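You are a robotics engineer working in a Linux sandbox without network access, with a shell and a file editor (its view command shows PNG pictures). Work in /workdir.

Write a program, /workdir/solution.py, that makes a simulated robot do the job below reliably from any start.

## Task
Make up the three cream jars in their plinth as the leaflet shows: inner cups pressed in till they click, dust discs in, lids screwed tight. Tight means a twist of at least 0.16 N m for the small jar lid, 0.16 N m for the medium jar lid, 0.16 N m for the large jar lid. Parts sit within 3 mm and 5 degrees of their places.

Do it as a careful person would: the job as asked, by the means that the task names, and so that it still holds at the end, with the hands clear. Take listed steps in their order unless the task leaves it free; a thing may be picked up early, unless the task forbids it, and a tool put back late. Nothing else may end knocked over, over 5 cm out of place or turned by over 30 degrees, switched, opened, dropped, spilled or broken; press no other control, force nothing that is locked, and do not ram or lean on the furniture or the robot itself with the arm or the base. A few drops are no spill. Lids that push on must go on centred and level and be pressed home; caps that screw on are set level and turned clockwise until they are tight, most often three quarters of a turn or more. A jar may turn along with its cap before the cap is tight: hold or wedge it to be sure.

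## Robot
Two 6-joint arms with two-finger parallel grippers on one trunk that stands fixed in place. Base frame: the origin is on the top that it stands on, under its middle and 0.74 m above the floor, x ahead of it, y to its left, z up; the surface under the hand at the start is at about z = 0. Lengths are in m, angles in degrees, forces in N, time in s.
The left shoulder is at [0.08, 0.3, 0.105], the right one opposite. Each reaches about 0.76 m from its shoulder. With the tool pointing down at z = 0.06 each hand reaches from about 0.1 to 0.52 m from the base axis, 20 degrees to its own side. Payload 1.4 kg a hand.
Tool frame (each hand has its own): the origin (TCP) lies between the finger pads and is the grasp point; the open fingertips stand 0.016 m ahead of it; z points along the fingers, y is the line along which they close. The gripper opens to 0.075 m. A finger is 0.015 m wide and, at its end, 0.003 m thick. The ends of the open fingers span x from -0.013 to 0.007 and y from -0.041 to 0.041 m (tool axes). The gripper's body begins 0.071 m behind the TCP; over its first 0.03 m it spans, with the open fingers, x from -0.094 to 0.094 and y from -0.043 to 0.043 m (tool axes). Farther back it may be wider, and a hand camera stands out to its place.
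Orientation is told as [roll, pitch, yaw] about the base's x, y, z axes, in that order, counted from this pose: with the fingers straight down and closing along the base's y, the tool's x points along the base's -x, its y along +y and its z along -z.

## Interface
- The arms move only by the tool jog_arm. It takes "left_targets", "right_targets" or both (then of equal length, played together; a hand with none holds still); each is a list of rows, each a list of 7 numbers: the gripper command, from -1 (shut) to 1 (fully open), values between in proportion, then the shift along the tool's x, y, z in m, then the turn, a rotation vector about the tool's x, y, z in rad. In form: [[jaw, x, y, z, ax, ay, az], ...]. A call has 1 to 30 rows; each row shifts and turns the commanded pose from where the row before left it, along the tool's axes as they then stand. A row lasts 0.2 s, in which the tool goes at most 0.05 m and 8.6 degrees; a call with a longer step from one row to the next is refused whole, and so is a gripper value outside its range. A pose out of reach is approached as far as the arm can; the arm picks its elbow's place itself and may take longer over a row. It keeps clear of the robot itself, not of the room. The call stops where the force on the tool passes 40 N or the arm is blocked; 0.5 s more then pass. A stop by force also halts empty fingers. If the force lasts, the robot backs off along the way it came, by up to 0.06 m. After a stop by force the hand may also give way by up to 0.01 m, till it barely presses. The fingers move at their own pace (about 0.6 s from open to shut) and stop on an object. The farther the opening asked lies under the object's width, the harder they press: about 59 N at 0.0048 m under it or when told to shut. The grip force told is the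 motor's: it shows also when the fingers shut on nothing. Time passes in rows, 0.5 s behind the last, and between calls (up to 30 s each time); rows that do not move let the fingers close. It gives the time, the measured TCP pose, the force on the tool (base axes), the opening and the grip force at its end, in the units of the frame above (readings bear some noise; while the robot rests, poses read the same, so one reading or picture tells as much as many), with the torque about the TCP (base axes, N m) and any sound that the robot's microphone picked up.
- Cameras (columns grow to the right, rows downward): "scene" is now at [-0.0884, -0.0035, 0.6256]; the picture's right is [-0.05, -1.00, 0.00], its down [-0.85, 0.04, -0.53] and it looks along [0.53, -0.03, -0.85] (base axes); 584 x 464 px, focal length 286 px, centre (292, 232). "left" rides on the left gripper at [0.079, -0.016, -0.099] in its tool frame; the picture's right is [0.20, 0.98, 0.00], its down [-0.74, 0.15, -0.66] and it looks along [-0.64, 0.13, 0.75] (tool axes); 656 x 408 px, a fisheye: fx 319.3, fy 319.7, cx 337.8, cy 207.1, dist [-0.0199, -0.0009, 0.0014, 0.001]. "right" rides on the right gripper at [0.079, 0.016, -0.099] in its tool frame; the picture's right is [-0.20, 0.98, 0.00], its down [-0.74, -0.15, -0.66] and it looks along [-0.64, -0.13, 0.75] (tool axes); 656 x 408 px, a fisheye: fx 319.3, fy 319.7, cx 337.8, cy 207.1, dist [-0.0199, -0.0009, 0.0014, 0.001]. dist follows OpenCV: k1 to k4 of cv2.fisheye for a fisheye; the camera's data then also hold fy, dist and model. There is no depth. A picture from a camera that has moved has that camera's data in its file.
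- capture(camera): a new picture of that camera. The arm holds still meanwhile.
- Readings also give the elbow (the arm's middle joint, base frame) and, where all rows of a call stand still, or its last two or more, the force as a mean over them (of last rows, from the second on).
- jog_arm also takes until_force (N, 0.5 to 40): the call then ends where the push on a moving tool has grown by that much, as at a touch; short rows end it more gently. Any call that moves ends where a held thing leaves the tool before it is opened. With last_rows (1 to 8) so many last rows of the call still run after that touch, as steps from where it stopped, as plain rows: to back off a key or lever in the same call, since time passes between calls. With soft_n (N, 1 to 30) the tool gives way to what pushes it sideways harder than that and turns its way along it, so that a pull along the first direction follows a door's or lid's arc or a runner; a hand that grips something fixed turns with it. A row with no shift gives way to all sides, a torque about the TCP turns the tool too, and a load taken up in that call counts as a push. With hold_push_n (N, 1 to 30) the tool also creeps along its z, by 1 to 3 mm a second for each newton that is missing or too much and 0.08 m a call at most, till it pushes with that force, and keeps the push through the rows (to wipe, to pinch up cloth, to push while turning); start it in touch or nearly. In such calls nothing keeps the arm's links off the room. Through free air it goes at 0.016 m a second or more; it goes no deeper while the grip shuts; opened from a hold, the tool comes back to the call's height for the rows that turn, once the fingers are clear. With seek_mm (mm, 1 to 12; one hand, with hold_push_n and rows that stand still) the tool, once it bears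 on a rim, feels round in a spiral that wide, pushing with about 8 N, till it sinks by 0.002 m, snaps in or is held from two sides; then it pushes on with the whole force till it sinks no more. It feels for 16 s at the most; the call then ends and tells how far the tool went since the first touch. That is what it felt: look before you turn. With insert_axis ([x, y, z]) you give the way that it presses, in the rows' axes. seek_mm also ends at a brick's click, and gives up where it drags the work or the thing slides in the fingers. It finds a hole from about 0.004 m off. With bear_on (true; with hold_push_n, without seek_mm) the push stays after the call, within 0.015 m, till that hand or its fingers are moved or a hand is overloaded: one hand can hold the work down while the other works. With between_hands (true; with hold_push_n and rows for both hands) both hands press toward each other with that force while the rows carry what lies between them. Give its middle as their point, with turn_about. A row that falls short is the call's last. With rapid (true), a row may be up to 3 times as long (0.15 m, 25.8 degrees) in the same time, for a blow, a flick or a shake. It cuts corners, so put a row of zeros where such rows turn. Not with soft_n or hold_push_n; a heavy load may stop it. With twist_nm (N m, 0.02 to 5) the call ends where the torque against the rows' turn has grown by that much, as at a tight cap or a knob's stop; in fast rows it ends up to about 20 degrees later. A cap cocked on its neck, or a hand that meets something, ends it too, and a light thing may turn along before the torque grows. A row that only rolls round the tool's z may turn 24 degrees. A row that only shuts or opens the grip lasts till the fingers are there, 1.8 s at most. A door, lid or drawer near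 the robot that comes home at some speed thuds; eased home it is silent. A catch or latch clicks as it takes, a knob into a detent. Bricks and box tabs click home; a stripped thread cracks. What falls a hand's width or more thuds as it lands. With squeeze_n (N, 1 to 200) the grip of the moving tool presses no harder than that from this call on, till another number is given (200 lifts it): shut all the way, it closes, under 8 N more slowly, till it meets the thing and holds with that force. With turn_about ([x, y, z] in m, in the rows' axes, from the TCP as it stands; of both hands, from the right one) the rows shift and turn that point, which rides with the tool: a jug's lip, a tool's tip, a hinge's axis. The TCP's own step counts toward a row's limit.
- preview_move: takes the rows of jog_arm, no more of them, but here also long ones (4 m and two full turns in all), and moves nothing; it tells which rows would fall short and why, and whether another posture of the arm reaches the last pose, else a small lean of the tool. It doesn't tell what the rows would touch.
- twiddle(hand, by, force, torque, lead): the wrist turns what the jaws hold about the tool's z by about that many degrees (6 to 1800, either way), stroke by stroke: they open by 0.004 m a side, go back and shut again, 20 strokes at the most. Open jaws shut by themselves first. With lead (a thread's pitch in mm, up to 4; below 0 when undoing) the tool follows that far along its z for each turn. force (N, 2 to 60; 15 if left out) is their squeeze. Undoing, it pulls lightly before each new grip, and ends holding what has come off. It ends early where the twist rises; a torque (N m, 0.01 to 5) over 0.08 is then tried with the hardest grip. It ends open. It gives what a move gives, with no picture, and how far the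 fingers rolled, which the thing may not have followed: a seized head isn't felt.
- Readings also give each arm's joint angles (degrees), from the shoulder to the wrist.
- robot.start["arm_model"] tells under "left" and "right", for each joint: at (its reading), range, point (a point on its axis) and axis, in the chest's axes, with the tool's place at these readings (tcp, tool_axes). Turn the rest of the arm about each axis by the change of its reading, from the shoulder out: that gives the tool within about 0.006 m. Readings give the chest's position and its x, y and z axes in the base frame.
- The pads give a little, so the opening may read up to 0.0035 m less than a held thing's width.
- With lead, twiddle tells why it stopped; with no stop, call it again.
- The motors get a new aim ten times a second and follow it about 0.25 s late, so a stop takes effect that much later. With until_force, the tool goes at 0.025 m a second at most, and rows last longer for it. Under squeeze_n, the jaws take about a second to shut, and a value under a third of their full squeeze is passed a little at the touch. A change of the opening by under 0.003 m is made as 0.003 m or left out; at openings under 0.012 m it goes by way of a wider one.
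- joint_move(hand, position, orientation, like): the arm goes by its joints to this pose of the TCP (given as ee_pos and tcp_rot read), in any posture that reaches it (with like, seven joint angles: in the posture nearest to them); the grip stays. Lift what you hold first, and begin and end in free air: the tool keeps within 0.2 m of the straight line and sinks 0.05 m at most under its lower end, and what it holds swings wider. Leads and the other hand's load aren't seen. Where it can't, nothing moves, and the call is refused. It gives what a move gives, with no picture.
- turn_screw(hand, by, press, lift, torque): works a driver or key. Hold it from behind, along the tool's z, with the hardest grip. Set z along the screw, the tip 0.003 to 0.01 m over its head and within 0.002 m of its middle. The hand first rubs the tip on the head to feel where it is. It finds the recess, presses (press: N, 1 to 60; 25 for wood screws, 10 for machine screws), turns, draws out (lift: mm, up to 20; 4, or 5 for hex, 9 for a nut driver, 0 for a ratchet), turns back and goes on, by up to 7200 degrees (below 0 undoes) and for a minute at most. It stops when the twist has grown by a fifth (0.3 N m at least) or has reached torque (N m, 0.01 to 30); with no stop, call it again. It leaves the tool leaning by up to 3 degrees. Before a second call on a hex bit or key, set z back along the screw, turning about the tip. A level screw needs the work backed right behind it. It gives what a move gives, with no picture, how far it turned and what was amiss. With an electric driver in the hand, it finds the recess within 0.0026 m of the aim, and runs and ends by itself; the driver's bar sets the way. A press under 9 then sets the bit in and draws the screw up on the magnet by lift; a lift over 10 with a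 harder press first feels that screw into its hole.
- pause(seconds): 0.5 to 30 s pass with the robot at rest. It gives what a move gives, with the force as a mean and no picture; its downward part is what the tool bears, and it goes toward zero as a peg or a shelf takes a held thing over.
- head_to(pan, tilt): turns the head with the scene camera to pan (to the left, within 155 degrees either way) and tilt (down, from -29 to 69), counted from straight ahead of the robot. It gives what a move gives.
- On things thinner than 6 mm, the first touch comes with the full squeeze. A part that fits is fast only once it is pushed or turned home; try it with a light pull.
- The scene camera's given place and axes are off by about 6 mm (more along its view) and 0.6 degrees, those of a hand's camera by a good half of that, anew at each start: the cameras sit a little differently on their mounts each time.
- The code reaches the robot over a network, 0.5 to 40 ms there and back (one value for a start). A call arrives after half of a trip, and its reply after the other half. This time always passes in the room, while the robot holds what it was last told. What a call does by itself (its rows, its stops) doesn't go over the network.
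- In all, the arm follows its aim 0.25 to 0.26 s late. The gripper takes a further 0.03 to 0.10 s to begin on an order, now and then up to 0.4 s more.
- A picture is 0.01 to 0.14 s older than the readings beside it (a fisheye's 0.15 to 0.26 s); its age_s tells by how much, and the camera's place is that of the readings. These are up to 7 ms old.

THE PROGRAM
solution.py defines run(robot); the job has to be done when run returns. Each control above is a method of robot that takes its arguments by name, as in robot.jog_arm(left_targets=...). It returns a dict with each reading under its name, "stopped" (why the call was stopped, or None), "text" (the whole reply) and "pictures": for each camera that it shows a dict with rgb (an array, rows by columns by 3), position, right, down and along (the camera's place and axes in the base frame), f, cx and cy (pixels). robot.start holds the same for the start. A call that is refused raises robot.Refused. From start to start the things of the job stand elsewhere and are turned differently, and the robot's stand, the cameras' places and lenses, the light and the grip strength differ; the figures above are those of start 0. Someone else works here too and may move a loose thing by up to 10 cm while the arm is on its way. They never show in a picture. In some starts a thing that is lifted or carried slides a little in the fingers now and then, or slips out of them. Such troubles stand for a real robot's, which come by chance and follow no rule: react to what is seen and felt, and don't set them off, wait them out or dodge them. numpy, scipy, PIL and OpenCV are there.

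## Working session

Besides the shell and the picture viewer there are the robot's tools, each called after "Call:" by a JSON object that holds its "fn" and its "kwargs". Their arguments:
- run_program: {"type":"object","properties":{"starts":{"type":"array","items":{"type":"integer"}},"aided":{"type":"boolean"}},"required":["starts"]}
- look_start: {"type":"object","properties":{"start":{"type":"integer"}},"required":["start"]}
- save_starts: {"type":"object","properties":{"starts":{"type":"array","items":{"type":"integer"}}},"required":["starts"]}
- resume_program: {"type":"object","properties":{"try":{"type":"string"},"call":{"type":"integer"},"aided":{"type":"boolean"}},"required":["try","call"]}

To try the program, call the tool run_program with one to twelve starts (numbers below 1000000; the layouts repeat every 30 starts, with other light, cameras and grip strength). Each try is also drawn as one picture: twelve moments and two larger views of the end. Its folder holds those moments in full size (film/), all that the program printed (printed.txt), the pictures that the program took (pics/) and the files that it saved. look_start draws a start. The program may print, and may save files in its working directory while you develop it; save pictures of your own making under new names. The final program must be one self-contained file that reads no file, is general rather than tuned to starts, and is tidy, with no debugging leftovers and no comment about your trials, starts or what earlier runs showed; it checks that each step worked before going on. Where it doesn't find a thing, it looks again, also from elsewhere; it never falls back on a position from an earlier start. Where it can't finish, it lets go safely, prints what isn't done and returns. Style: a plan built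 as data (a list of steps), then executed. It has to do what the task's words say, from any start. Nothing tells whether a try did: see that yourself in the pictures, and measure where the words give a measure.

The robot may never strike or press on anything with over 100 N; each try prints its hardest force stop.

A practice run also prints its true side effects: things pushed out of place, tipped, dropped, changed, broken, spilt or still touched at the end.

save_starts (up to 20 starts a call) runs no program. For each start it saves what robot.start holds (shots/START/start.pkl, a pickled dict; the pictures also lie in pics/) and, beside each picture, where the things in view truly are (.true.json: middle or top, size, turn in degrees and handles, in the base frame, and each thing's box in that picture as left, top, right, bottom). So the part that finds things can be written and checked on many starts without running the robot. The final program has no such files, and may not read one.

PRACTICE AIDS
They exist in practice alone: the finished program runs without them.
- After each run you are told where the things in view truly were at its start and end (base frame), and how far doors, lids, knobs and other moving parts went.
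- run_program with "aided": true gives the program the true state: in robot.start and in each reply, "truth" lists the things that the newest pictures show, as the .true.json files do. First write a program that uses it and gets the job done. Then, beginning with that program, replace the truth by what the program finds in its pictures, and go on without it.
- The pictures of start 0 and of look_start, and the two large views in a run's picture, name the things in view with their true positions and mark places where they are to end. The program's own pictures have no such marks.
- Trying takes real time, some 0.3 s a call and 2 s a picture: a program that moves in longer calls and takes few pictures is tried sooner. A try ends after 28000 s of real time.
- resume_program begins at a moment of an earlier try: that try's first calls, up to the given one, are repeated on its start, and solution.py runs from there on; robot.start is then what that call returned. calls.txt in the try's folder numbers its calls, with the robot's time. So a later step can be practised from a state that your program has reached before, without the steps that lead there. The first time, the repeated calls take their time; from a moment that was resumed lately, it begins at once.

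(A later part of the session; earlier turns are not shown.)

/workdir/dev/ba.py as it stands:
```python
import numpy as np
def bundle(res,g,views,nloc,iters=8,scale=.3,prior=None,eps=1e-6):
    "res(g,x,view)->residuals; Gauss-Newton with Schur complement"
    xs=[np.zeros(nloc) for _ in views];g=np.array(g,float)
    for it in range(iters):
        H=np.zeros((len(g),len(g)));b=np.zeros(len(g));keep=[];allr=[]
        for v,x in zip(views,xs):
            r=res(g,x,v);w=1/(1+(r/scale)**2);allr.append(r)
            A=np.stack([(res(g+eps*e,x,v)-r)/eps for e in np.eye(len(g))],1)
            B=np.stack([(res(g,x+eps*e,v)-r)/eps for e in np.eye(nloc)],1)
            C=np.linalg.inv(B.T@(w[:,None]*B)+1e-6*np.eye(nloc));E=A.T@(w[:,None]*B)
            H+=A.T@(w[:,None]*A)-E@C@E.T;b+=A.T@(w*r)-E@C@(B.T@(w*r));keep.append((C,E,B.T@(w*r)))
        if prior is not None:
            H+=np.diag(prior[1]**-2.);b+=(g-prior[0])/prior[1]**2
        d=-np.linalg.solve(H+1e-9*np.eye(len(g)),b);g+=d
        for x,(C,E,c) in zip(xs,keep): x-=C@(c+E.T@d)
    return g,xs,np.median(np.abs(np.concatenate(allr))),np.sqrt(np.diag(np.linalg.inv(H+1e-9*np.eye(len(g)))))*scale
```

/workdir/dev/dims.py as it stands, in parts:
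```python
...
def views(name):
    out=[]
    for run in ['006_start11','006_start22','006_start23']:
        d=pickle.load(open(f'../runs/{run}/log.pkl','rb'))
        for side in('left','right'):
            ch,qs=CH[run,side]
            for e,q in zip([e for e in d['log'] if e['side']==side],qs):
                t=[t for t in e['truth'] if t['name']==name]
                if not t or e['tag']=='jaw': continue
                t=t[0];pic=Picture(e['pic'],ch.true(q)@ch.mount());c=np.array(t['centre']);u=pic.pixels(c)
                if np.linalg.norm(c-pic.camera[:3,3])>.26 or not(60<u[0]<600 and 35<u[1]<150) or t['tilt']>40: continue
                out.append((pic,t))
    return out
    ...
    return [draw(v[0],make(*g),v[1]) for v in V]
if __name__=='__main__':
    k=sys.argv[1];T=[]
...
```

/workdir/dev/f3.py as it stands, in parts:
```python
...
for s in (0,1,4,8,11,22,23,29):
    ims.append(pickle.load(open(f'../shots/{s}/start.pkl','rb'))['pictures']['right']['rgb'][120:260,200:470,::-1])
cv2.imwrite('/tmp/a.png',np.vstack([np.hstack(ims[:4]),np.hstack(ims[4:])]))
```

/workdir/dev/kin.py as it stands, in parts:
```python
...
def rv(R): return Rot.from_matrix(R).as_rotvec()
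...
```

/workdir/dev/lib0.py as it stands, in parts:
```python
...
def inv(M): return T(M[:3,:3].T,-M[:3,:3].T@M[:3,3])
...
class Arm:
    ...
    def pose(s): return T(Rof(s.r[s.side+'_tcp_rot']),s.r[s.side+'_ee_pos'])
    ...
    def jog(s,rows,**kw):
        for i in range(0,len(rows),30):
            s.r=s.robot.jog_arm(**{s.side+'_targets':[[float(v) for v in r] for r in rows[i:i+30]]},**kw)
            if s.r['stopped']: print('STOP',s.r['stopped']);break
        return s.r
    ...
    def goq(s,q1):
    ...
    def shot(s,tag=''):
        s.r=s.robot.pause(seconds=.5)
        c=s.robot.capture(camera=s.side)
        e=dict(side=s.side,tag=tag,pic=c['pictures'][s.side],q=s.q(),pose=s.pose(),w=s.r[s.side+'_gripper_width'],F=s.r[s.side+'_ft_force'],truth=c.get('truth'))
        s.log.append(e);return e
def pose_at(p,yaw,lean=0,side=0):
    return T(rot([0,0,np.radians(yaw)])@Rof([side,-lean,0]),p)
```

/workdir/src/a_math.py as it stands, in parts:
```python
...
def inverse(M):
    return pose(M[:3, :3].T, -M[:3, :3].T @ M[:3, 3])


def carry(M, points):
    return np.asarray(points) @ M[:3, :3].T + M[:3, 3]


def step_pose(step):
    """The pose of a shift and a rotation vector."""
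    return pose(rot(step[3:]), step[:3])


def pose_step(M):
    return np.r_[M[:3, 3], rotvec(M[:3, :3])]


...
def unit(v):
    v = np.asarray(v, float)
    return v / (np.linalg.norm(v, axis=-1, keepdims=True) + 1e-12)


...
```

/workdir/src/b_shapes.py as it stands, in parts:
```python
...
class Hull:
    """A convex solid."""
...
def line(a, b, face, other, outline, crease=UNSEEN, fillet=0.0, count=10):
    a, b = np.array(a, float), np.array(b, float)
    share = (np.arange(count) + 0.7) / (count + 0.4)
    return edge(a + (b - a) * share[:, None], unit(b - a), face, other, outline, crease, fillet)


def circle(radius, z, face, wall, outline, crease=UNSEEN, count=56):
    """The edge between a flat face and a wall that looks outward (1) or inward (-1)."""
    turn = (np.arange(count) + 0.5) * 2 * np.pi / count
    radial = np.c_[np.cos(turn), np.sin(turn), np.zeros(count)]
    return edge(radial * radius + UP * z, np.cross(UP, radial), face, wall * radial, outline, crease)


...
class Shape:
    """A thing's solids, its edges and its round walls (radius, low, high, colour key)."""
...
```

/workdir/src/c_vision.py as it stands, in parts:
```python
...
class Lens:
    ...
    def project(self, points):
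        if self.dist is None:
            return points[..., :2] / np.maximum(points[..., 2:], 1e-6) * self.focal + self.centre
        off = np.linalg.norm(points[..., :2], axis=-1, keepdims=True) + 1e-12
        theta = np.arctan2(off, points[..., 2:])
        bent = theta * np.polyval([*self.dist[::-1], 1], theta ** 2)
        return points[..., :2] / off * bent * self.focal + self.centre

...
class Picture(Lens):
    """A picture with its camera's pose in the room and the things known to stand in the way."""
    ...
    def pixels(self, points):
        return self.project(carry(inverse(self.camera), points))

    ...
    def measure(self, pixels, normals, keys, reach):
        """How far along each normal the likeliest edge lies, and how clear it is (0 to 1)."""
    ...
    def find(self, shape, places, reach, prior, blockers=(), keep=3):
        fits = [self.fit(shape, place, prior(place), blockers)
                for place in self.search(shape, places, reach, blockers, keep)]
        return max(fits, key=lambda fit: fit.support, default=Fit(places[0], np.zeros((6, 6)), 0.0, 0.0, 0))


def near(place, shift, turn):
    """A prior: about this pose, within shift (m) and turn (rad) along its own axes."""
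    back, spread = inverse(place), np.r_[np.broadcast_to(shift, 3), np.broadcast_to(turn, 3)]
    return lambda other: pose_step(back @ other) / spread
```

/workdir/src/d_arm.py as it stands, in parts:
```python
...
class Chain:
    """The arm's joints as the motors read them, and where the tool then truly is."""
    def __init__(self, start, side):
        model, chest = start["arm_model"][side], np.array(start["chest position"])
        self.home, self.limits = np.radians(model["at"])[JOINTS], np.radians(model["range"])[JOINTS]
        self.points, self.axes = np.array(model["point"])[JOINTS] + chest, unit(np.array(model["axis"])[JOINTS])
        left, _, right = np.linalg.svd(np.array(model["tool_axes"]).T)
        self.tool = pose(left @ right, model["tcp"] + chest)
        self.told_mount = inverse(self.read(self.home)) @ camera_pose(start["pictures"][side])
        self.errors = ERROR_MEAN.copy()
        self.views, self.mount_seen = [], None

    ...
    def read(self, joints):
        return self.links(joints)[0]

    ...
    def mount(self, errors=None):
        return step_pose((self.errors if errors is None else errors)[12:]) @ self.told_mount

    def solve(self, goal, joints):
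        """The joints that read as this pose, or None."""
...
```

View /tmp/m.png

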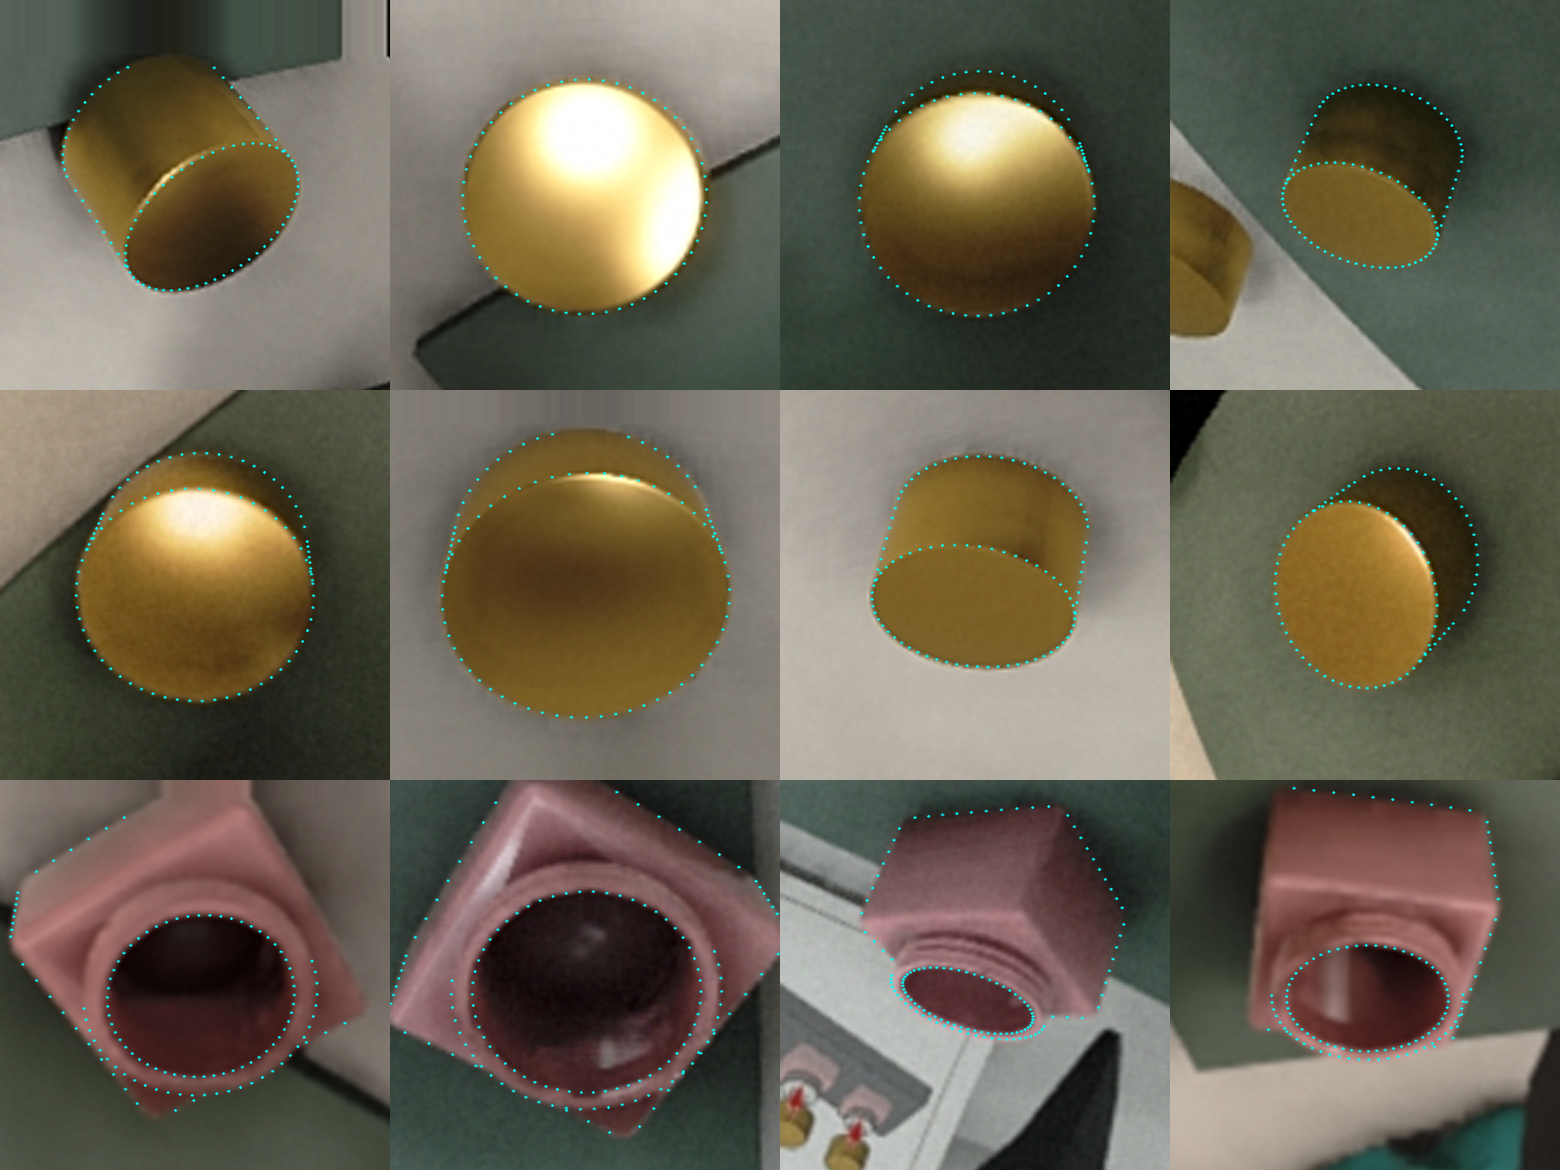

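View /tmp/f.png

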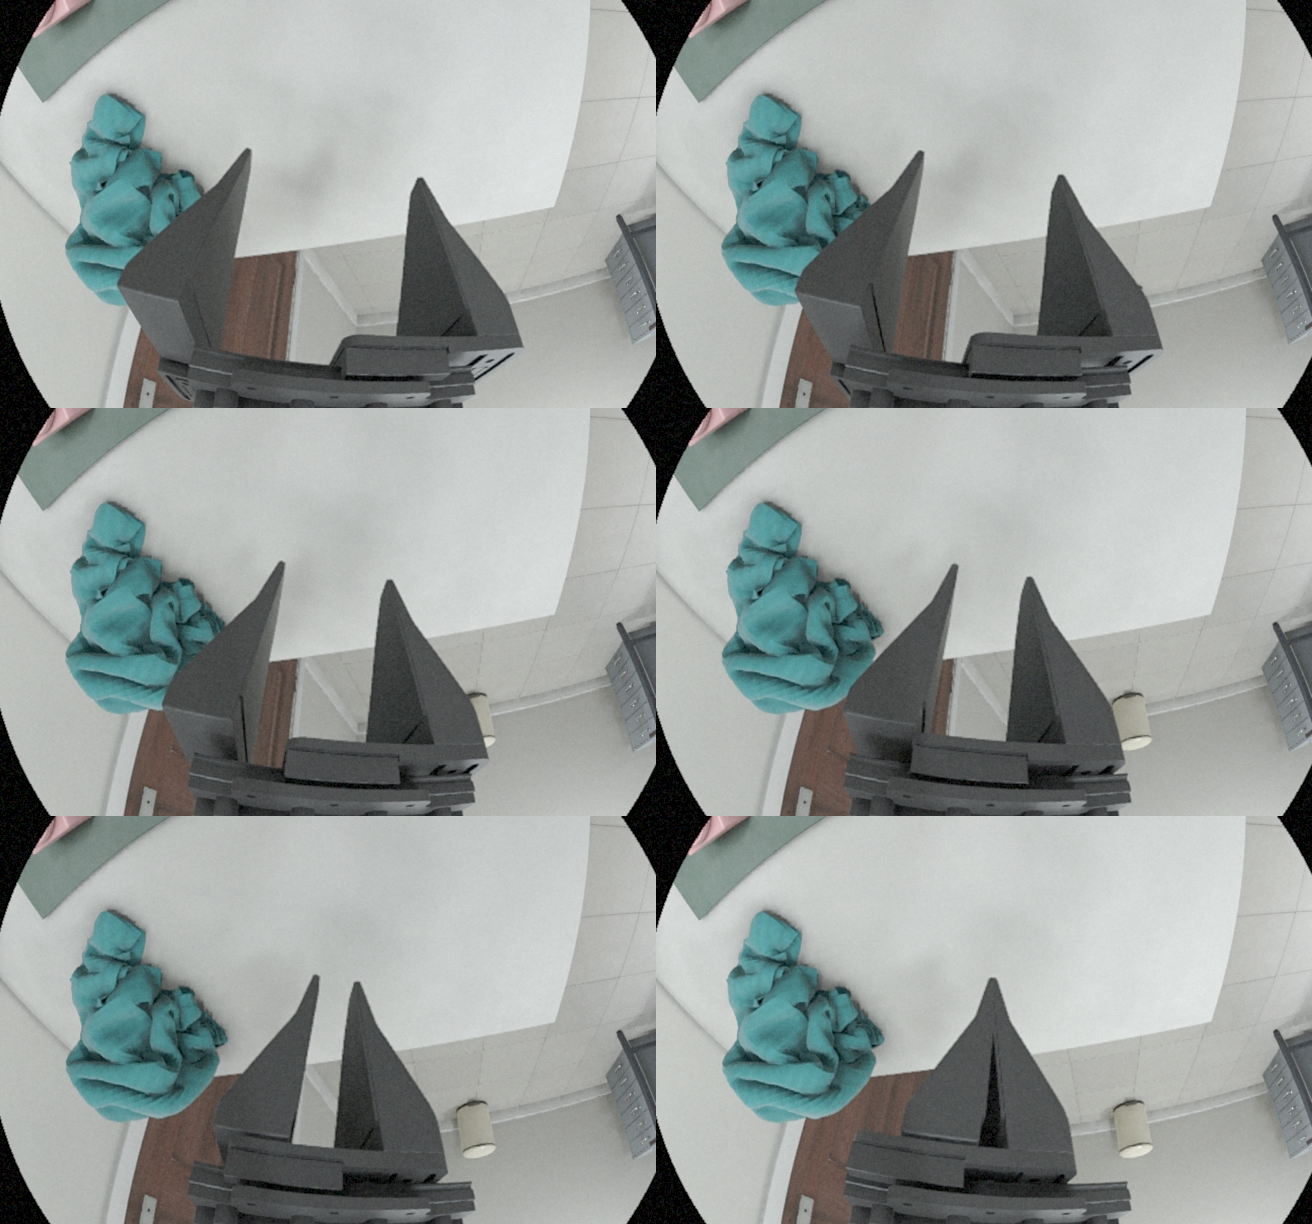

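```bash
cd /workdir/dev; cat > g1.py <<'E'
import sys,pickle;sys.path.insert(0,'/workdir/src')
from d_arm import *
np.set_printoptions(precision=1,suppress=True,linewidth=200)
CH=pickle.load(open('chains.pkl','rb'))
d=pickle.load(open('../runs/006_start11/log.pkl','rb'));ch=CH['006_start11','left'][0]
E=[e for e in d['log'] if e['tag']=='jaw' and e['side']=='left'];print([e['w'] for e in E])
L=Lens(E[0]['pic'])
obs={'tip':[(-1,75,247,149),(1,75,420,178),(-1,0,335,163),(1,0,339,163)],
'k1':[(-1,75,228,181),(1,75,437,207),(-1,0,321,200),(1,0,355,205)],
'k2':[(-1,75,124,272),(1,75,505,297),(-1,0,252,282),(1,0,406,297)],
'b':[(1,75,521,345),(1,0,420,340)],'b2':[(-1,75,119,286),(-1,0,247,304)],
'inner near':[(1,75,476,336),(1,0,345,333)],'inner far':[(1,75,398,335),(1,30,352,335),(1,15,336,332)],'innerL':[(-1,75,181,300),(-1,0,323,320)]}
for k,o in obs.items():
    r=least_squares(lambda p:np.concatenate([L.project(carry(inverse(ch.mount()),np.array([p[0],s*(w/2+p[1]),p[2]])/1000))-(u,v) for s,w,u,v in o]),[0,0,-20.])
    print(k,r.x,r.fun)
print(ch.mount()[:3,3]*1000)
im=np.hstack([cv2.resize(np.uint8(255*(E[i]['pic']['rgb'][130:380,a:a+230]/255.)**.5),None,fx=3.4,fy=3.4,interpolation=cv2.INTER_CUBIC) for i,a in((0,90),(0,330))])
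cv2.imwrite('/tmp/f.png',im[...,::-1])
E
python g1.py
```

```text
[0.0749, 0.0601, 0.0449, 0.03, 0.0148, 0.0, 0.0749]
tip [ 6.9  1.  10.5] [ 1.3  0.   0.5  0.4 -0.2 -0.4  0.4  0.4]
k1 [ 3.1  6.  -8.6] [-3.   0.1 -0.2  7.6 -1.2 -4.2 -5.  -4.4]
k2 [  4.6  23.8 -53.7] [ 10.8 -11.9   1.6   8.4   0.1   1.9   6.1   5.2]
b [  6.3  23.3 -68.7] [-0.4 -4.8 -0.   4.1]
b2 [  7.   23.7 -63.3] [ 1.5 -5.2 -0.8  4.9]
inner near [ 11.7   1.1 -69.1] [ 0.   0.2  0.  -0.2]
inner far [-49.7   3.6 -38.1] [-0.   1.2  0.1 -1.4  0.   0.3]
innerL [  7.7   3.8 -64.3] [ 0.4 -1.6 -0.2  1.6]
[  80.4  -14.8 -103.8]
```

View /tmp/f.png

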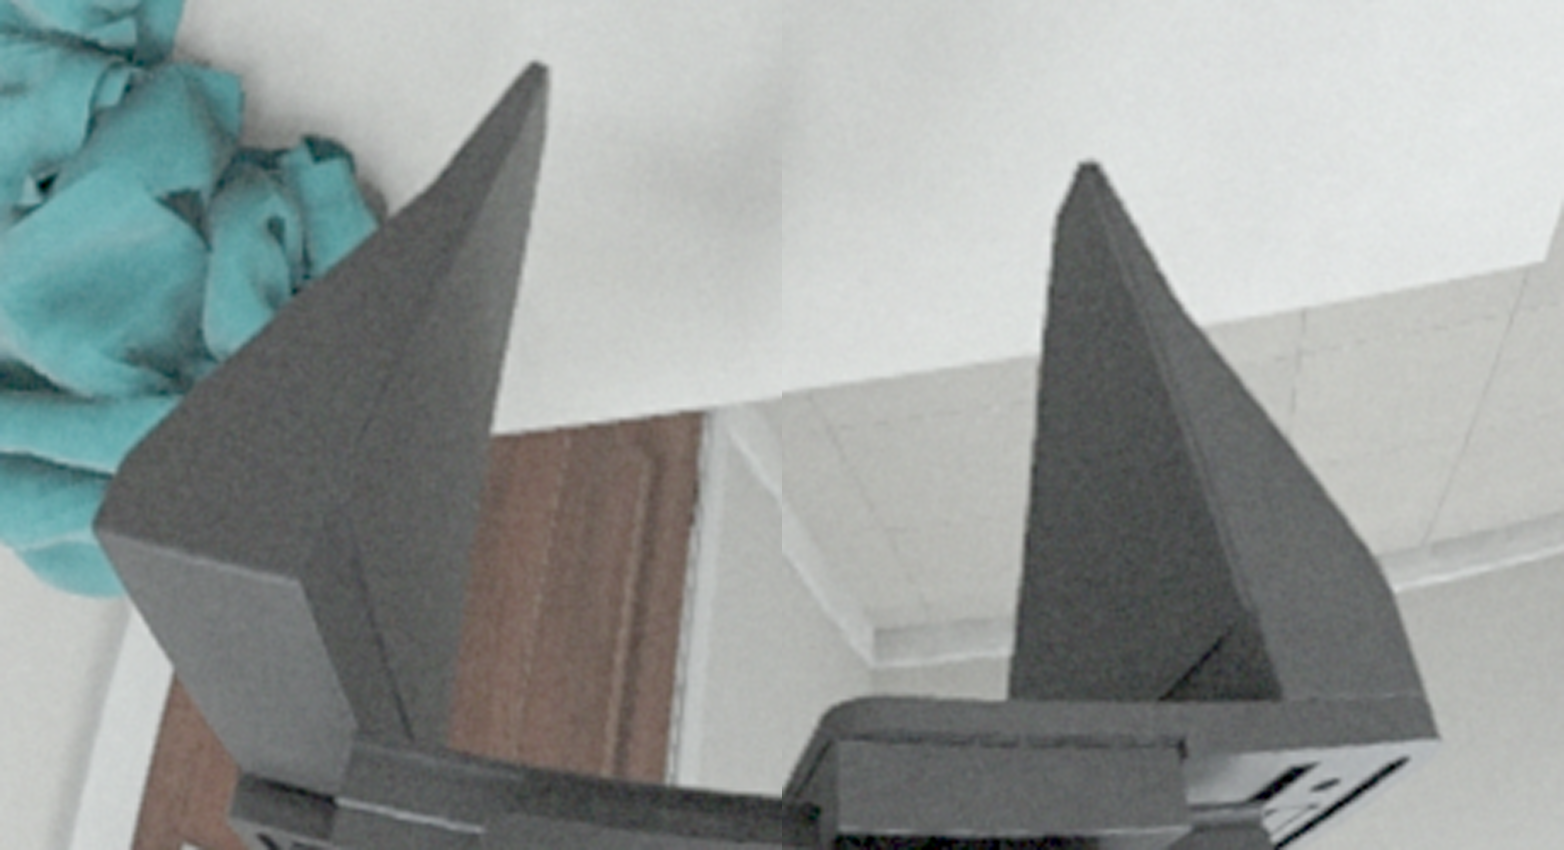

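```bash
cd /workdir/dev; cat > g2.py <<'E'
import sys,pickle;sys.path.insert(0,'/workdir/src')
from d_arm import *
from ba import bundle
np.set_printoptions(precision=1,suppress=True,linewidth=200)
def hand_shape(opening,sections):
    solids,edges=[],[]
    for side,levels in zip((1,-1),sections):
        rings=np.array([[(x,side*(opening/2+y),z) for x,y in ((near,inner),(near,outer),(far,outer),(far,inner))] for z,near,far,inner,outer in levels])
        for upper,lower in zip(rings,rings[1:]):
            middle=np.vstack([upper,lower]).mean(0)
            faces=[unit(np.cross(upper[k]-upper[k-1]+lower[k]-lower[k-1],upper[k]-lower[k]+upper[k-1]-lower[k-1])) for k in range(4)]
            faces=[f*np.sign(f@(upper[k]-middle)) for k,f in enumerate(faces)]
            solids.append(Hull(np.vstack([upper,lower])))
            edges+=[line(upper[k],lower[k],faces[k],faces[(k+1)%4],DARK,count=12) for k in (0,1,3)]
            if upper is rings[0] or np.allclose(upper,rings[0]):
                edges+=[line(upper[k-1],upper[k],UP,faces[k],DARK,count=3) for k in (0,1)]
    return Shape(solids,edges)
if __name__=='__main__':
    groups=[]
    CH=pickle.load(open('chains.pkl','rb'))
    for run in ['006_start11','006_start22','006_start23']:
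        d=pickle.load(open(f'../runs/{run}/log.pkl','rb'))
        for side in('left','right'):
            ch=CH[run,side][0];groups.append([ch.told_mount,[(Picture(e['pic'],ch.told_mount),e['w']) for e in d['log'] if e['tag']=='jaw' and e['side']==side][:6],np.eye(4),ch.mount()])
    for s in range(30):
        if s in(11,22,23):continue
        st=pickle.load(open(f'../shots/{s}/start.pkl','rb'))
        for side in('left','right'):
            ch=Chain(st,side);groups.append([ch.told_mount,[(Picture(st['pictures'][side],ch.told_mount),st[side+'_gripper_width'])],np.eye(4),None])
    g=np.array([[13,4,-6,0,2.2],[-8,6,-14,0.3,6.5],[-52,9,-35,2,23]]*2,float).ravel()/1000;g0=g.copy()
    for it in range(14):
        data=[];sup=[];reach=[8,8,6,5,4,3,3,2,2,2,2,1.5,1.5,1.5][it];cache={}
        for G in (groups if it>3 else groups[:6]):
            shape=hand_shape(G[1][0][1],g.reshape(2,3,5))
            if it in(0,2,4,7): G[2]=G[1][0][0].find(shape,[step_pose([0,0,z,0,0,0]) for z in(-.006,-.003,0,.003,.006)],.008,lambda M:near(np.eye(4),.004,.3*DEG)).pose
            v=[]
            for pic,w in G[1]:
                w=round(w,4);key=(w,pic.camera[1,3]>0);eye=carry(inverse(G[2]),pic.camera[:3,3])
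                if w not in cache: cache[w]=[hand_shape(w,(g+1e-6*e).reshape(2,3,5)) for e in np.vstack([np.zeros(30),np.eye(30)])]
                shape=cache[w][0];pts,px,n,keys,_=pic.edges(shape,G[2]);allp=shape.edges[:,:3];idx=[np.argmin(np.abs(allp-p).sum(1)) for p in pts]
                D=np.stack([(s.edges[:,:3]-allp)[idx]/1e-6 for s in cache[w][1:]],-1)
                off,clear=pic.measure(px,n,keys,reach);v.append((pic,pts,D,px+off[:,None]*n,n,clear));sup.append((clear*np.exp(-.5*(off/.7)**2)).mean())
            data.append((v,G[2],g.copy()))
        def res(g,x,V):
            v,P,g1=V;P=P@step_pose(x)
            return np.concatenate([dot(pic.pixels(carry(P,pts+D@(g-g1)))-tg,n)*clear for pic,pts,D,tg,n,clear in v]+[np.repeat(.1*pose_step(P)/np.r_[[.003]*3,[.25*DEG]*3],25)])
        g,xs,med,s=bundle(res,g,data,6,iters=3,scale=reach/3,prior=(g0,np.tile([.01,.01,.02,.004,.01],6)))
        for G,x in zip(groups,xs):G[2]=G[2]@step_pose(x)
        print(it,'%.2f %.2f'%(np.median(sup),med))
    print(g.reshape(6,5)*1000);E=np.array([pose_step(inverse(G[2])) for G in groups])*np.r_[[1e3]*3,[57.3]*3]
    print(E.mean(0),E.std(0));print(np.round(sup[36:],2))
    for G in groups[:6]: print((inverse(G[2])@G[0])[:3,3]*1000,G[3][:3,3]*1000)
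    T=[]
    for G,k in((groups[0],0),(groups[1],3),(groups[2],5),(groups[9],0)):
        pic,w=G[1][k];im=cv2.resize(np.uint8(255*(pic.rgb[110:360,130:520]/255.)**.6),None,fx=2,fy=2,interpolation=cv2.INTER_CUBIC)
        for p in pic.edges(hand_shape(w,g.reshape(2,3,5)),G[2])[1]: cv2.circle(im,tuple(np.int32(((p-[130,110]+.5)*2-.5)*8)),8,(255,255,0),-1,cv2.LINE_AA,3)
        T.append(im)
    cv2.imwrite('/tmp/f.png',np.vstack([np.hstack(T[:2]),np.hstack(T[2:])])[...,::-1]);np.save('fing.npy',g)
E
time python g2.py
```

```text
0 0.30 0.22
1 0.45 0.25
2 0.66 0.21
3 0.72 0.20
4 0.87 0.08
5 0.87 0.08
6 0.90 0.08
7 0.88 0.08
8 0.90 0.08
9 0.89 0.08
10 0.90 0.08
11 0.89 0.07
12 0.90 0.07
13 0.89 0.07
[[ 15.2   6.6  -5.4  -0.6   2. ]
 [-11.7   6.6 -28.6   0.2   6.8]
 [-43.    6.8 -57.    2.3  19.9]
 [ 15.1   6.7  -5.1   0.9   3.5]
 [-11.6   6.7 -28.2   1.6   8.2]
 [-45.8   6.9 -59.4   3.9  22.3]]
[ 0.1  0.2 -0.1 -0.  -0.   0. ] [3.4 2.2 3.  0.2 0.2 0.2]
[0.9 0.9 0.9 0.9 0.8 0.9 0.7 0.9 0.8 0.9 0.9 0.9 0.8 0.9 0.9 0.9 0.9 0.9 0.8 0.9 0.8 0.9 0.9 0.9 0.9 0.9 0.8 0.9 0.9 0.9 0.8 0.8 0.9 0.9 0.8 0.9 0.9 0.9 0.9 0.9 0.7 0.9 0.5 0.9 0.8 0.9 0.9 0.9 0.9
 0.9 0.9 0.9 0.8 0.9]
[  80.6  -15.3 -101.2] [  80.4  -14.8 -103.8]
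[  82.4   17.2 -100.8] [  81.7   18.9 -106.1]
[  76.4  -14.2 -101.4] [  76.3  -13.8 -104.2]
[ 78.1  15.2 -97.1] [  77.4   16.7 -102.9]
[ 77.8 -15.8 -98. ] [  77.8  -15.7 -101. ]
[ 72.6  18.4 -98.4] [  72.4   19.1 -102.6]
real	0m33.494s
user	0m30.710s
sys	0m1.626s
```

View /tmp/f.png

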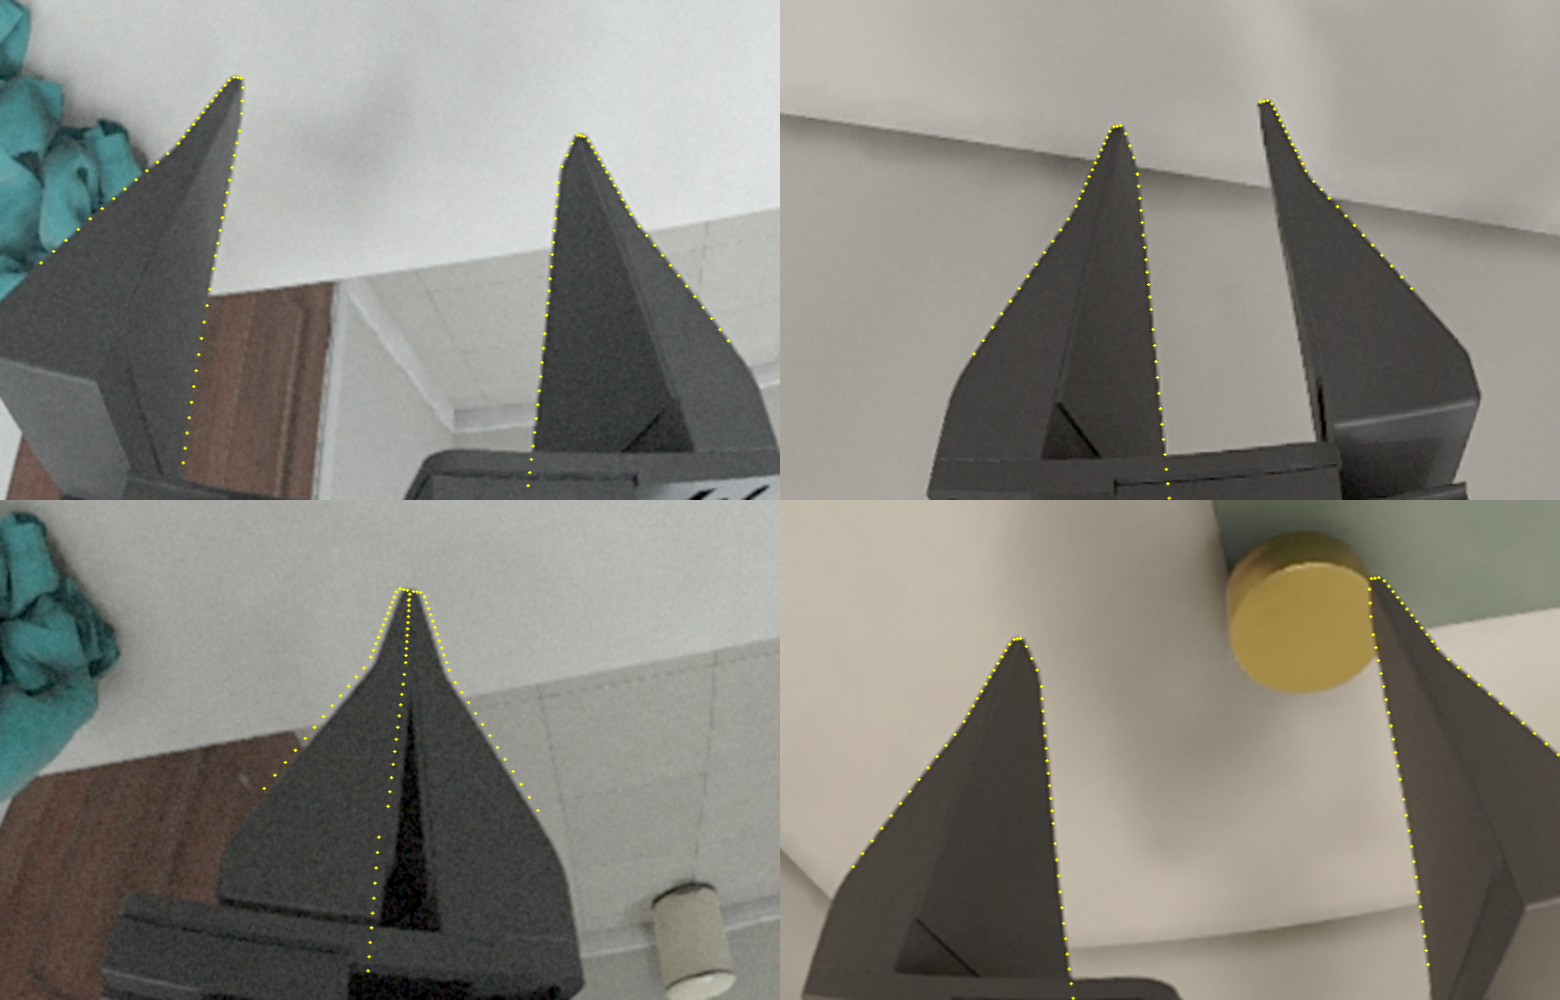

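```bash
cd /workdir; cat > solution.py <<'E'
import sys; sys.path.insert(0,'/workdir/dev'); sys.path.insert(0,'/workdir/src')
from lib0 import *
from d_arm import Chain
def run(robot):
    np.set_printoptions(precision=2,suppress=True,linewidth=200)
    a=Arm(robot,'left');ch=Chain(robot.start,'left');L=[]
    a.goq(a.solve(pose_at([.33,.1,.10],-30,0)))
    q=ch.solve(a.pose(),a.q());qc=q.copy()
    print(a.r['text'])
    for k in [1]*8+[-1]*16+[1]*16+[-1]*8+[0]*3:
        q1=qc+k*np.radians([.1,.1,.1,.25,.25,.25]);D=inv(ch.read(qc))@ch.read(q1);qc=q1
        a.jog([[1,*D[:3,3],*rv(D[:3,:3])]])
        print(np.degrees(qc-q),np.degrees(ch.solve(a.pose(),a.q())-q),a.r['left_ft_force'],a.r['left_moment'],a.r['time'])
E
```

```text
(no output)
```

Call:
{"fn": "run_program", "kwargs": {"starts": [3]}}

```text
start 3: the program ran to its end; ended at 39 s after 52 calls; force stops 0; side effects: none; picture: runs/007_start3/film.png
truly, at the start (base frame, m): small outer jar middle [0.242, 0.212, 0.027], turned 124.0 degrees; small dust disc middle [0.156, -0.323, 0.008], turned 35.0 degrees; medium outer jar middle [0.44, 0.096, 0.03], turned 148.0 degrees; medium dust disc middle [0.455, -0.229, 0.016], turned -156.0 degrees; large outer jar middle [0.275, 0.1, 0.031], turned 86.0 degrees; large dust disc middle [0.434, -0.31, 0.016], turned -169.0 degrees; small inner cup middle [0.259, 0.006, 0.025], turned 34.0 degrees; small jar lid middle [0.26, -0.429, 0.021], turned 73.0 degrees; medium inner cup middle [0.23, -0.173, 0.028], turned 37.0 degrees; medium jar lid middle [0.507, -0.403, 0.017], turned -69.0 degrees; large inner cup middle [0.149, -0.089, 0.021], turned 88.0 degrees; large jar lid middle [0.376, -0.431, 0.021], turned 30.0 degrees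; teal t-shirt middle [0.447, 0.418, 0.044], its own corners (two of the hem, then the upper outer ends) [[0.353, 0.409, 0.004], [0.457, 0.437, 0.002], [0.366, 0.289, 0.012], [0.378, 0.477, 0.001]], the middle of its top edge [0.557, 0.385, 0.004], 12% lying open; jar plinth middle [0.343, -0.105, 0.02], turned -90.0 degrees; kit board middle [0.345, -0.105, 0.004], turned -90.0 degrees; cream jar leaflet middle [0.612, -0.103, 0.133], turned -90.0 degrees
truly, at the end (base frame, m): small outer jar middle [0.242, 0.212, 0.027], turned 124.0 degrees; small dust disc middle [0.156, -0.323, 0.008], turned 35.0 degrees; medium outer jar middle [0.44, 0.096, 0.03], turned 148.0 degrees; medium dust disc middle [0.455, -0.229, 0.016], turned -156.0 degrees; large outer jar middle [0.275, 0.1, 0.031], turned 86.0 degrees; large dust disc middle [0.434, -0.31, 0.016], turned -169.0 degrees; small inner cup middle [0.259, 0.006, 0.025], turned 34.0 degrees; small jar lid middle [0.26, -0.429, 0.021], turned 73.0 degrees; medium inner cup middle [0.23, -0.173, 0.028], turned 37.0 degrees; medium jar lid middle [0.507, -0.403, 0.017], turned -69.0 degrees; large inner cup middle [0.149, -0.089, 0.021], turned 88.0 degrees; large jar lid middle [0.376, -0.431, 0.021], turned 30.0 degrees; jar plinth middle [0.343, -0.105, 0.02], turned -90.0 degrees; kit board middle [0.345, -0.105, 0.004], turned -90.0 degrees; teal t-shirt middle [0.447, 0.418, 0.044], its own corners (two of the hem, then the upper outer ends) [[0.353, 0.409, 0.004], [0.457, 0.437, 0.002], [0.366, 0.289, 0.012], [0.378, 0.477, 0.001]], the middle of its top edge [0.557, 0.385, 0.004], 12% lying open; cream jar leaflet middle [0.612, -0.103, 0.133], turned -90.0 degrees
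03] 22.0
[-0.3  -0.3  -0.3  -0.75 -0.75 -0.75] [-0.51 -0.87 -0.21 -0.67 -0.65 -0.81] [1.5, -1.6, 0.7] [0.0, -0.04, 0.02] 22.9
[-0.2 -0.2 -0.2 -0.5 -0.5 -0.5] [-0.32 -0.88 -0.1  -0.38 -0.58 -0.72] [-1.2, 0.1, -0.6] [-0.01, -0.01, -0.03] 23.6
[-0.1  -0.1  -0.1  -0.25 -0.25 -0.25] [-0.32 -0.87  0.14 -0.3  -0.3  -0.52] [-2.7, 2.4, -0.6] [-0.03, 0.01, 0.0] 24.3
[0. 0. 0. 0. 0. 0.] [-0.26 -0.89  0.26 -0.07  0.07  0.04] [-1.3, 0.5, 0.5] [-0.02, 0.03, -0.02] 25.0
[0.1  0.1  0.1  0.25 0.25 0.25] [-0.23 -0.88  0.27 -0.09  0.07  0.07] [1.0, -0.3, 0.5] [-0.01, -0.02, -0.01] 25.7
[0.2 0.2 0.2 0.5 0.5 0.5] [-0.03 -0.85  0.64  0.06  0.42  0.17] [-0.1, 0.3, 0.1] [-0.02, 0.0, -0.05] 26.6
[0.3  0.3  0.3  0.75 0.75 0.75] [ 0.13 -0.87  0.7   0.36  0.78  0.73] [0.0, -0.2, 0.6] [-0.01, 0.0, 0.01] 27.3
[0.4 0.4 0.4 1.  1.  1. ] [ 0.22 -0.68  0.68  0.92  1.    0.82] [-0.8, 1.1, 0.6] [-0.03, -0.02, -0.05] 28.0
[0.5  0.5  0.5  1.25 1.25 1.25] [ 0.37 -0.65  0.7   1.02  1.37  1.37] [0.1, 1.0, 0.0] [-0.04, 0.01, -0.02] 28.7
[0.6 0.6 0.6 1.5 1.5 1.5] [ 0.38 -0.41  0.82  1.38  1.48  1.38] [0.4, 0.2, -0.2] [-0.02, 0.08, 0.01] 29.4
[0.7  0.7  0.7  1.75 1.75 1.75] [ 0.62 -0.32  0.77  1.5   1.86  1.62] [-1.2, 0.9, 0.0] [0.0, -0.01, -0.01] 30.2
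[0.8 0.8 0.8 2.  2.  2. ] [ 0.61 -0.12  0.73  1.97  1.96  2.01] [0.3, 0.9, 0.7] [-0.04, -0.03, -0.01] 30.9
[0.7  0.7  0.7  1.75 1.75 1.75] [ 0.51 -0.18  0.88  1.56  1.9   2.01] [0.8, -1.2, 1.1] [0.0, 0.02, 0.01] 31.6
[0.6 0.6 0.6 1.5 1.5 1.5] [ 0.57 -0.13  0.83  1.56  1.91  1.76] [-0.1, -0.5, 0.3] [0.04, 0.01, 0.03] 32.3
[0.5  0.5  0.5  1.25 1.25 1.25] [ 0.47 -0.1   0.76  1.55  1.63  1.47] [-0.1, -0.8, -0.8] [0.02, 0.02, 0.01] 33.0
[0.4 0.4 0.4 1.  1.  1. ] [ 0.48 -0.2   0.89  1.13  1.68  1.38] [0.1, -0.1, -0.9] [0.04, 0.01, 0.03] 33.8
[0.3  0.3  0.3  0.75 0.75 0.75] [ 0.35 -0.19  0.89  0.96  1.31  0.95] [0.0, -0.7, -0.5] [0.01, 0.02, 0.04] 34.5
[0.2 0.2 0.2 0.5 0.5 0.5] [ 0.31 -0.22  0.5   0.35  1.13  0.91] [2.7, -3.4, 1.6] [0.04, 0.0, -0.01] 35.2
[0.1  0.1  0.1  0.25 0.25 0.25] [ 0.1  -0.2   0.48  0.31  0.74  0.3 ] [1.0, -1.3, -0.2] [0.03, -0.03, 0.06] 35.9
[0. 0. 0. 0. 0. 0.] [ 0.1  -0.16  0.43  0.41  0.73  0.3 ] [-0.7, 0.6, -0.6] [0.01, 0.02, 0.02] 36.6
[0. 0. 0. 0. 0. 0.] [ 0.1  -0.24  0.52  0.29  0.74  0.3 ] [-0.8, 0.3, -1.0] [0.0, -0.02, 0.02] 37.4
[0. 0. 0. 0. 0. 0.] [ 0.1  -0.24  0.52  0.29  0.74  0.3 ] [-1.5, 0.1, -1.2] [0.02, 0.01, 0.06] 38.1
[0. 0. 0. 0. 0. 0.] [ 0.1  -0.24  0.5   0.31  0.74  0.3 ] [-0.8, -0.1, -0.5] [0.06, 0.0, 0.0] 38.8
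```

```bash
cd /workdir; cat runs/007_start3/printed.txt | head -60
```

```text
time: 1.8
left_ee_pos: [0.3302, 0.0985, 0.0978]
left_tcp_rot: [-0.3, 0.4, -30.1]
left_ft_force: [2.7, -2.5, 0.2]
left_moment: [-0.01, 0.0, -0.05]
left_gripper_width: 0.0749
left_finger_force: 0.1
left_joint angles: [35.8, 24.7, 0.0, 80.7, 75.0, 89.6, 5.7]
left_elbow: [0.1658, 0.224, 0.345]
right_ee_pos: [0.2096, -0.5164, 0.1213]
right_tcp_rot: [-0.2, 0.4, 0.2]
right_ft_force: [0.3, 1.1, 0.6]
right_moment: [0.03, -0.01, 0.0]
right_gripper_width: 0.0749
right_finger_force: 0.2
right_joint angles: [-47.9, 4.0, 0.0, 101.4, 74.8, 90.5, -48.0]
right_elbow: [0.0861, -0.3289, 0.368]
left joints allow a turn about the tool's z of: [130.0, -110.0]
chest position: [-0.0001, 0.0, 0.105]
chest axes: [[1.0, 0.0, 0.0], [0.0, 1.0, 0.0], [0.0, 0.0, 1.0]]
head pan, tilt: [-12.4, 52.2]
[0.1  0.1  0.1  0.25 0.25 0.25] [ 0.05 -0.06  0.06  0.5   0.05  0.25] [0.3, -0.8, -0.5] [-0.03, 0.0, -0.02] 2.5
[0.2 0.2 0.2 0.5 0.5 0.5] [ 0.03 -0.07  0.15  0.46  0.34  0.23] [1.0, -0.6, 0.6] [-0.04, 0.02, -0.03] 3.2
[0.3  0.3  0.3  0.75 0.75 0.75] [0.15 0.04 0.05 0.88 0.59 0.55] [-1.3, 1.1, -1.0] [-0.06, -0.01, 0.01] 4.0
[0.4 0.4 0.4 1.  1.  1. ] [ 0.28 -0.02  0.18  0.98  1.17  0.78] [1.5, -1.4, 2.1] [-0.03, 0.05, 0.0] 4.7
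[0.5  0.5  0.5  1.25 1.25 1.25] [ 0.26 -0.02  0.31  1.05  1.14  1.06] [3.0, -2.6, 0.0] [0.0, 0.02, -0.02] 5.4
[0.6 0.6 0.6 1.5 1.5 1.5] [ 0.49 -0.06  0.68  1.37  1.56  1.19] [1.6, -0.7, 1.4] [0.02, 0.03, 0.01] 6.1
[0.7  0.7  0.7  1.75 1.75 1.75] [ 0.45 -0.09  0.76  1.52  1.53  1.45] [0.1, -1.4, 0.8] [0.0, 0.02, -0.01] 6.9
[0.8 0.8 0.8 2.  2.  2. ] [ 0.56 -0.03  1.    1.79  1.96  1.55] [1.2, -0.7, 0.1] [0.02, 0.02, -0.04] 7.6
[0.7  0.7  0.7  1.75 1.75 1.75] [ 0.53 -0.02  0.96  1.9   1.85  1.52] [0.1, 0.0, -1.2] [0.0, 0.0, 0.01] 8.3
[0.6 0.6 0.6 1.5 1.5 1.5] [ 0.55 -0.04  1.    1.69  1.87  1.55] [-0.4, 0.8, -0.9] [0.01, 0.0, -0.01] 9.0
[0.5  0.5  0.5  1.25 1.25 1.25] [0.46 0.02 0.87 1.75 1.77 1.55] [-1.6, 1.1, -1.2] [0.01, 0.0, -0.02] 9.7
[0.4 0.4 0.4 1.  1.  1. ] [ 0.34 -0.04  0.97  0.75  1.5   1.14] [0.2, -1.0, -0.2] [0.0, -0.02, 0.03] 10.5
[0.3  0.3  0.3  0.75 0.75 0.75] [0.33 0.   0.62 1.06 1.5  1.13] [-1.7, 1.1, 0.2] [0.01, -0.03, 0.0] 11.2
[0.2 0.2 0.2 0.5 0.5 0.5] [ 0.18 -0.03  0.53  0.83  1.15  0.68] [-2.0, 0.8, -1.6] [0.02, -0.05, 0.01] 11.9
[0.1  0.1  0.1  0.25 0.25 0.25] [ 0.19 -0.09  0.52  0.29  1.02  0.79] [1.3, -0.4, 0.0] [0.02, -0.01, 0.01] 12.6
[0. 0. 0. 0. 0. 0.] [ 0.11 -0.06  0.47  0.36  0.62  0.31] [0.3, 0.0, -1.3] [0.02, -0.02, 0.04] 13.3
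[-0.1  -0.1  -0.1  -0.25 -0.25 -0.25] [ 0.07 -0.08  0.4   0.03  0.46  0.37] [-2.1, 0.4, -0.8] [0.03, -0.02, 0.03] 14.1
[-0.2 -0.2 -0.2 -0.5 -0.5 -0.5] [-0.02 -0.1   0.11 -0.21  0.02 -0.12] [2.8, -2.1, 0.7] [0.03, -0.01, 0.01] 14.8
[-0.3  -0.3  -0.3  -0.75 -0.75 -0.75] [-0.13 -0.09 -0.02 -0.4  -0.15 -0.13] [-1.5, 0.3, -1.7] [0.04, -0.01, 0.01] 15.5
[-0.4 -0.4 -0.4 -1.  -1.  -1. ] [-0.33 -0.23  0.03 -0.83 -0.41 -0.73] [-0.2, -0.2, -0.9] [0.04, -0.02, 0.02] 16.2
[-0.5  -0.5  -0.5  -1.25 -1.25 -1.25] [-0.32 -0.27 -0.1  -0.99 -0.79 -1.12] [0.7, 0.3, -1.2] [0.06, 0.0, 0.06] 17.0
[-0.6 -0.6 -0.6 -1.5 -1.5 -1.5] [-0.36 -0.44 -0.13 -1.2  -0.76 -1.16] [0.9, -1.1, 0.2] [0.06, 0.04, 0.04] 17.7
[-0.7  -0.7  -0.7  -1.75 -1.75 -1.75] [-0.58 -0.94 -0.24 -1.92 -1.26 -1.28] [1.1, -2.2, 0.0] [0.03, -0.02, 0.01] 18.4
[-0.8 -0.8 -0.8 -2.  -2.  -2. ] [-0.56 -0.92 -0.33 -1.83 -1.17 -1.56] [-1.9, 0.4, -1.9] [-0.02, 0.0, 0.02] 19.1
[-0.7  -0.7  -0.7  -1.75 -1.75 -1.75] [-0.55 -0.89 -0.4  -1.79 -1.17 -1.56] [0.1, -0.6, 0.0] [0.02, -0.01, 0.04] 19.9
[-0.6 -0.6 -0.6 -1.5 -1.5 -1.5] [-0.51 -0.91 -0.36 -1.52 -1.19 -1.51] [-0.1, 0.0, -0.2] [0.02, -0.02, 0.01] 20.6
[-0.5  -0.5  -0.5  -1.25 -1.25 -1.25] [-0.54 -0.93 -0.33 -1.53 -1.18 -1.35] [1.0, -1.9, 1.1] [0.0, -0.03, 0.01] 21.3
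[-0.4 -0.4 -0.4 -1.  -1.  -1. ] [-0.5  -0.83 -0.4  -1.05 -1.12 -1.2 ] [0.1, 0.8, -0.7] [-0.04, -0.04, -0.03] 22.0
[-0.3  -0.3  -0.3  -0.75 -0.75 -0.75] [-0.51 -0.87 -0.21 -0.67 -0.65 -0.81] [1.5, -1.6, 0.7] [0.0, -0.04, 0.02] 22.9
[-0.2 -0.2 -0.2 -0.5 -0.5 -0.5] [-0.32 -0.88 -0.1  -0.38 -0.58 -0.72] [-1.2, 0.1, -0.6] [-0.01, -0.01, -0.03] 23.6
[-0.1  -0.1  -0.1  -0.25 -0.25 -0.25] [-0.32 -0.87  0.14 -0.3  -0.3  -0.52] [-2.7, 2.4, -0.6] [-0.03, 0.01, 0.0] 24.3
[0. 0. 0. 0. 0. 0.] [-0.26 -0.89  0.26 -0.07  0.07  0.04] [-1.3, 0.5, 0.5] [-0.02, 0.03, -0.02] 25.0
[0.1  0.1  0.1  0.25 0.25 0.25] [-0.23 -0.88  0.27 -0.09  0.07  0.07] [1.0, -0.3, 0.5] [-0.01, -0.02, -0.01] 25.7
[0.2 0.2 0.2 0.5 0.5 0.5] [-0.03 -0.85  0.64  0.06  0.42  0.17] [-0.1, 0.3, 0.1] [-0.02, 0.0, -0.05] 26.6
[0.3  0.3  0.3  0.75 0.75 0.75] [ 0.13 -0.87  0.7   0.36  0.78  0.73] [0.0, -0.2, 0.6] [-0.01, 0.0, 0.01] 27.3
[0.4 0.4 0.4 1.  1.  1. ] [ 0.22 -0.68  0.68  0.92  1.    0.82] [-0.8, 1.1, 0.6] [-0.03, -0.02, -0.05] 28.0
[0.5  0.5  0.5  1.25 1.25 1.25] [ 0.37 -0.65  0.7   1.02  1.37  1.37] [0.1, 1.0, 0.0] [-0.04, 0.01, -0.02] 28.7
[0.6 0.6 0.6 1.5 1.5 1.5] [ 0.38 -0.41  0.82  1.38  1.48  1.38] [0.4, 0.2, -0.2] [-0.02, 0.08, 0.01] 29.4
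[0.7  0.7  0.7  1.75 1.75 1.75] [ 0.62 -0.32  0.77  1.5   1.86  1.62] [-1.2, 0.9, 0.0] [0.0, -0.01, -0.01] 30.2
```

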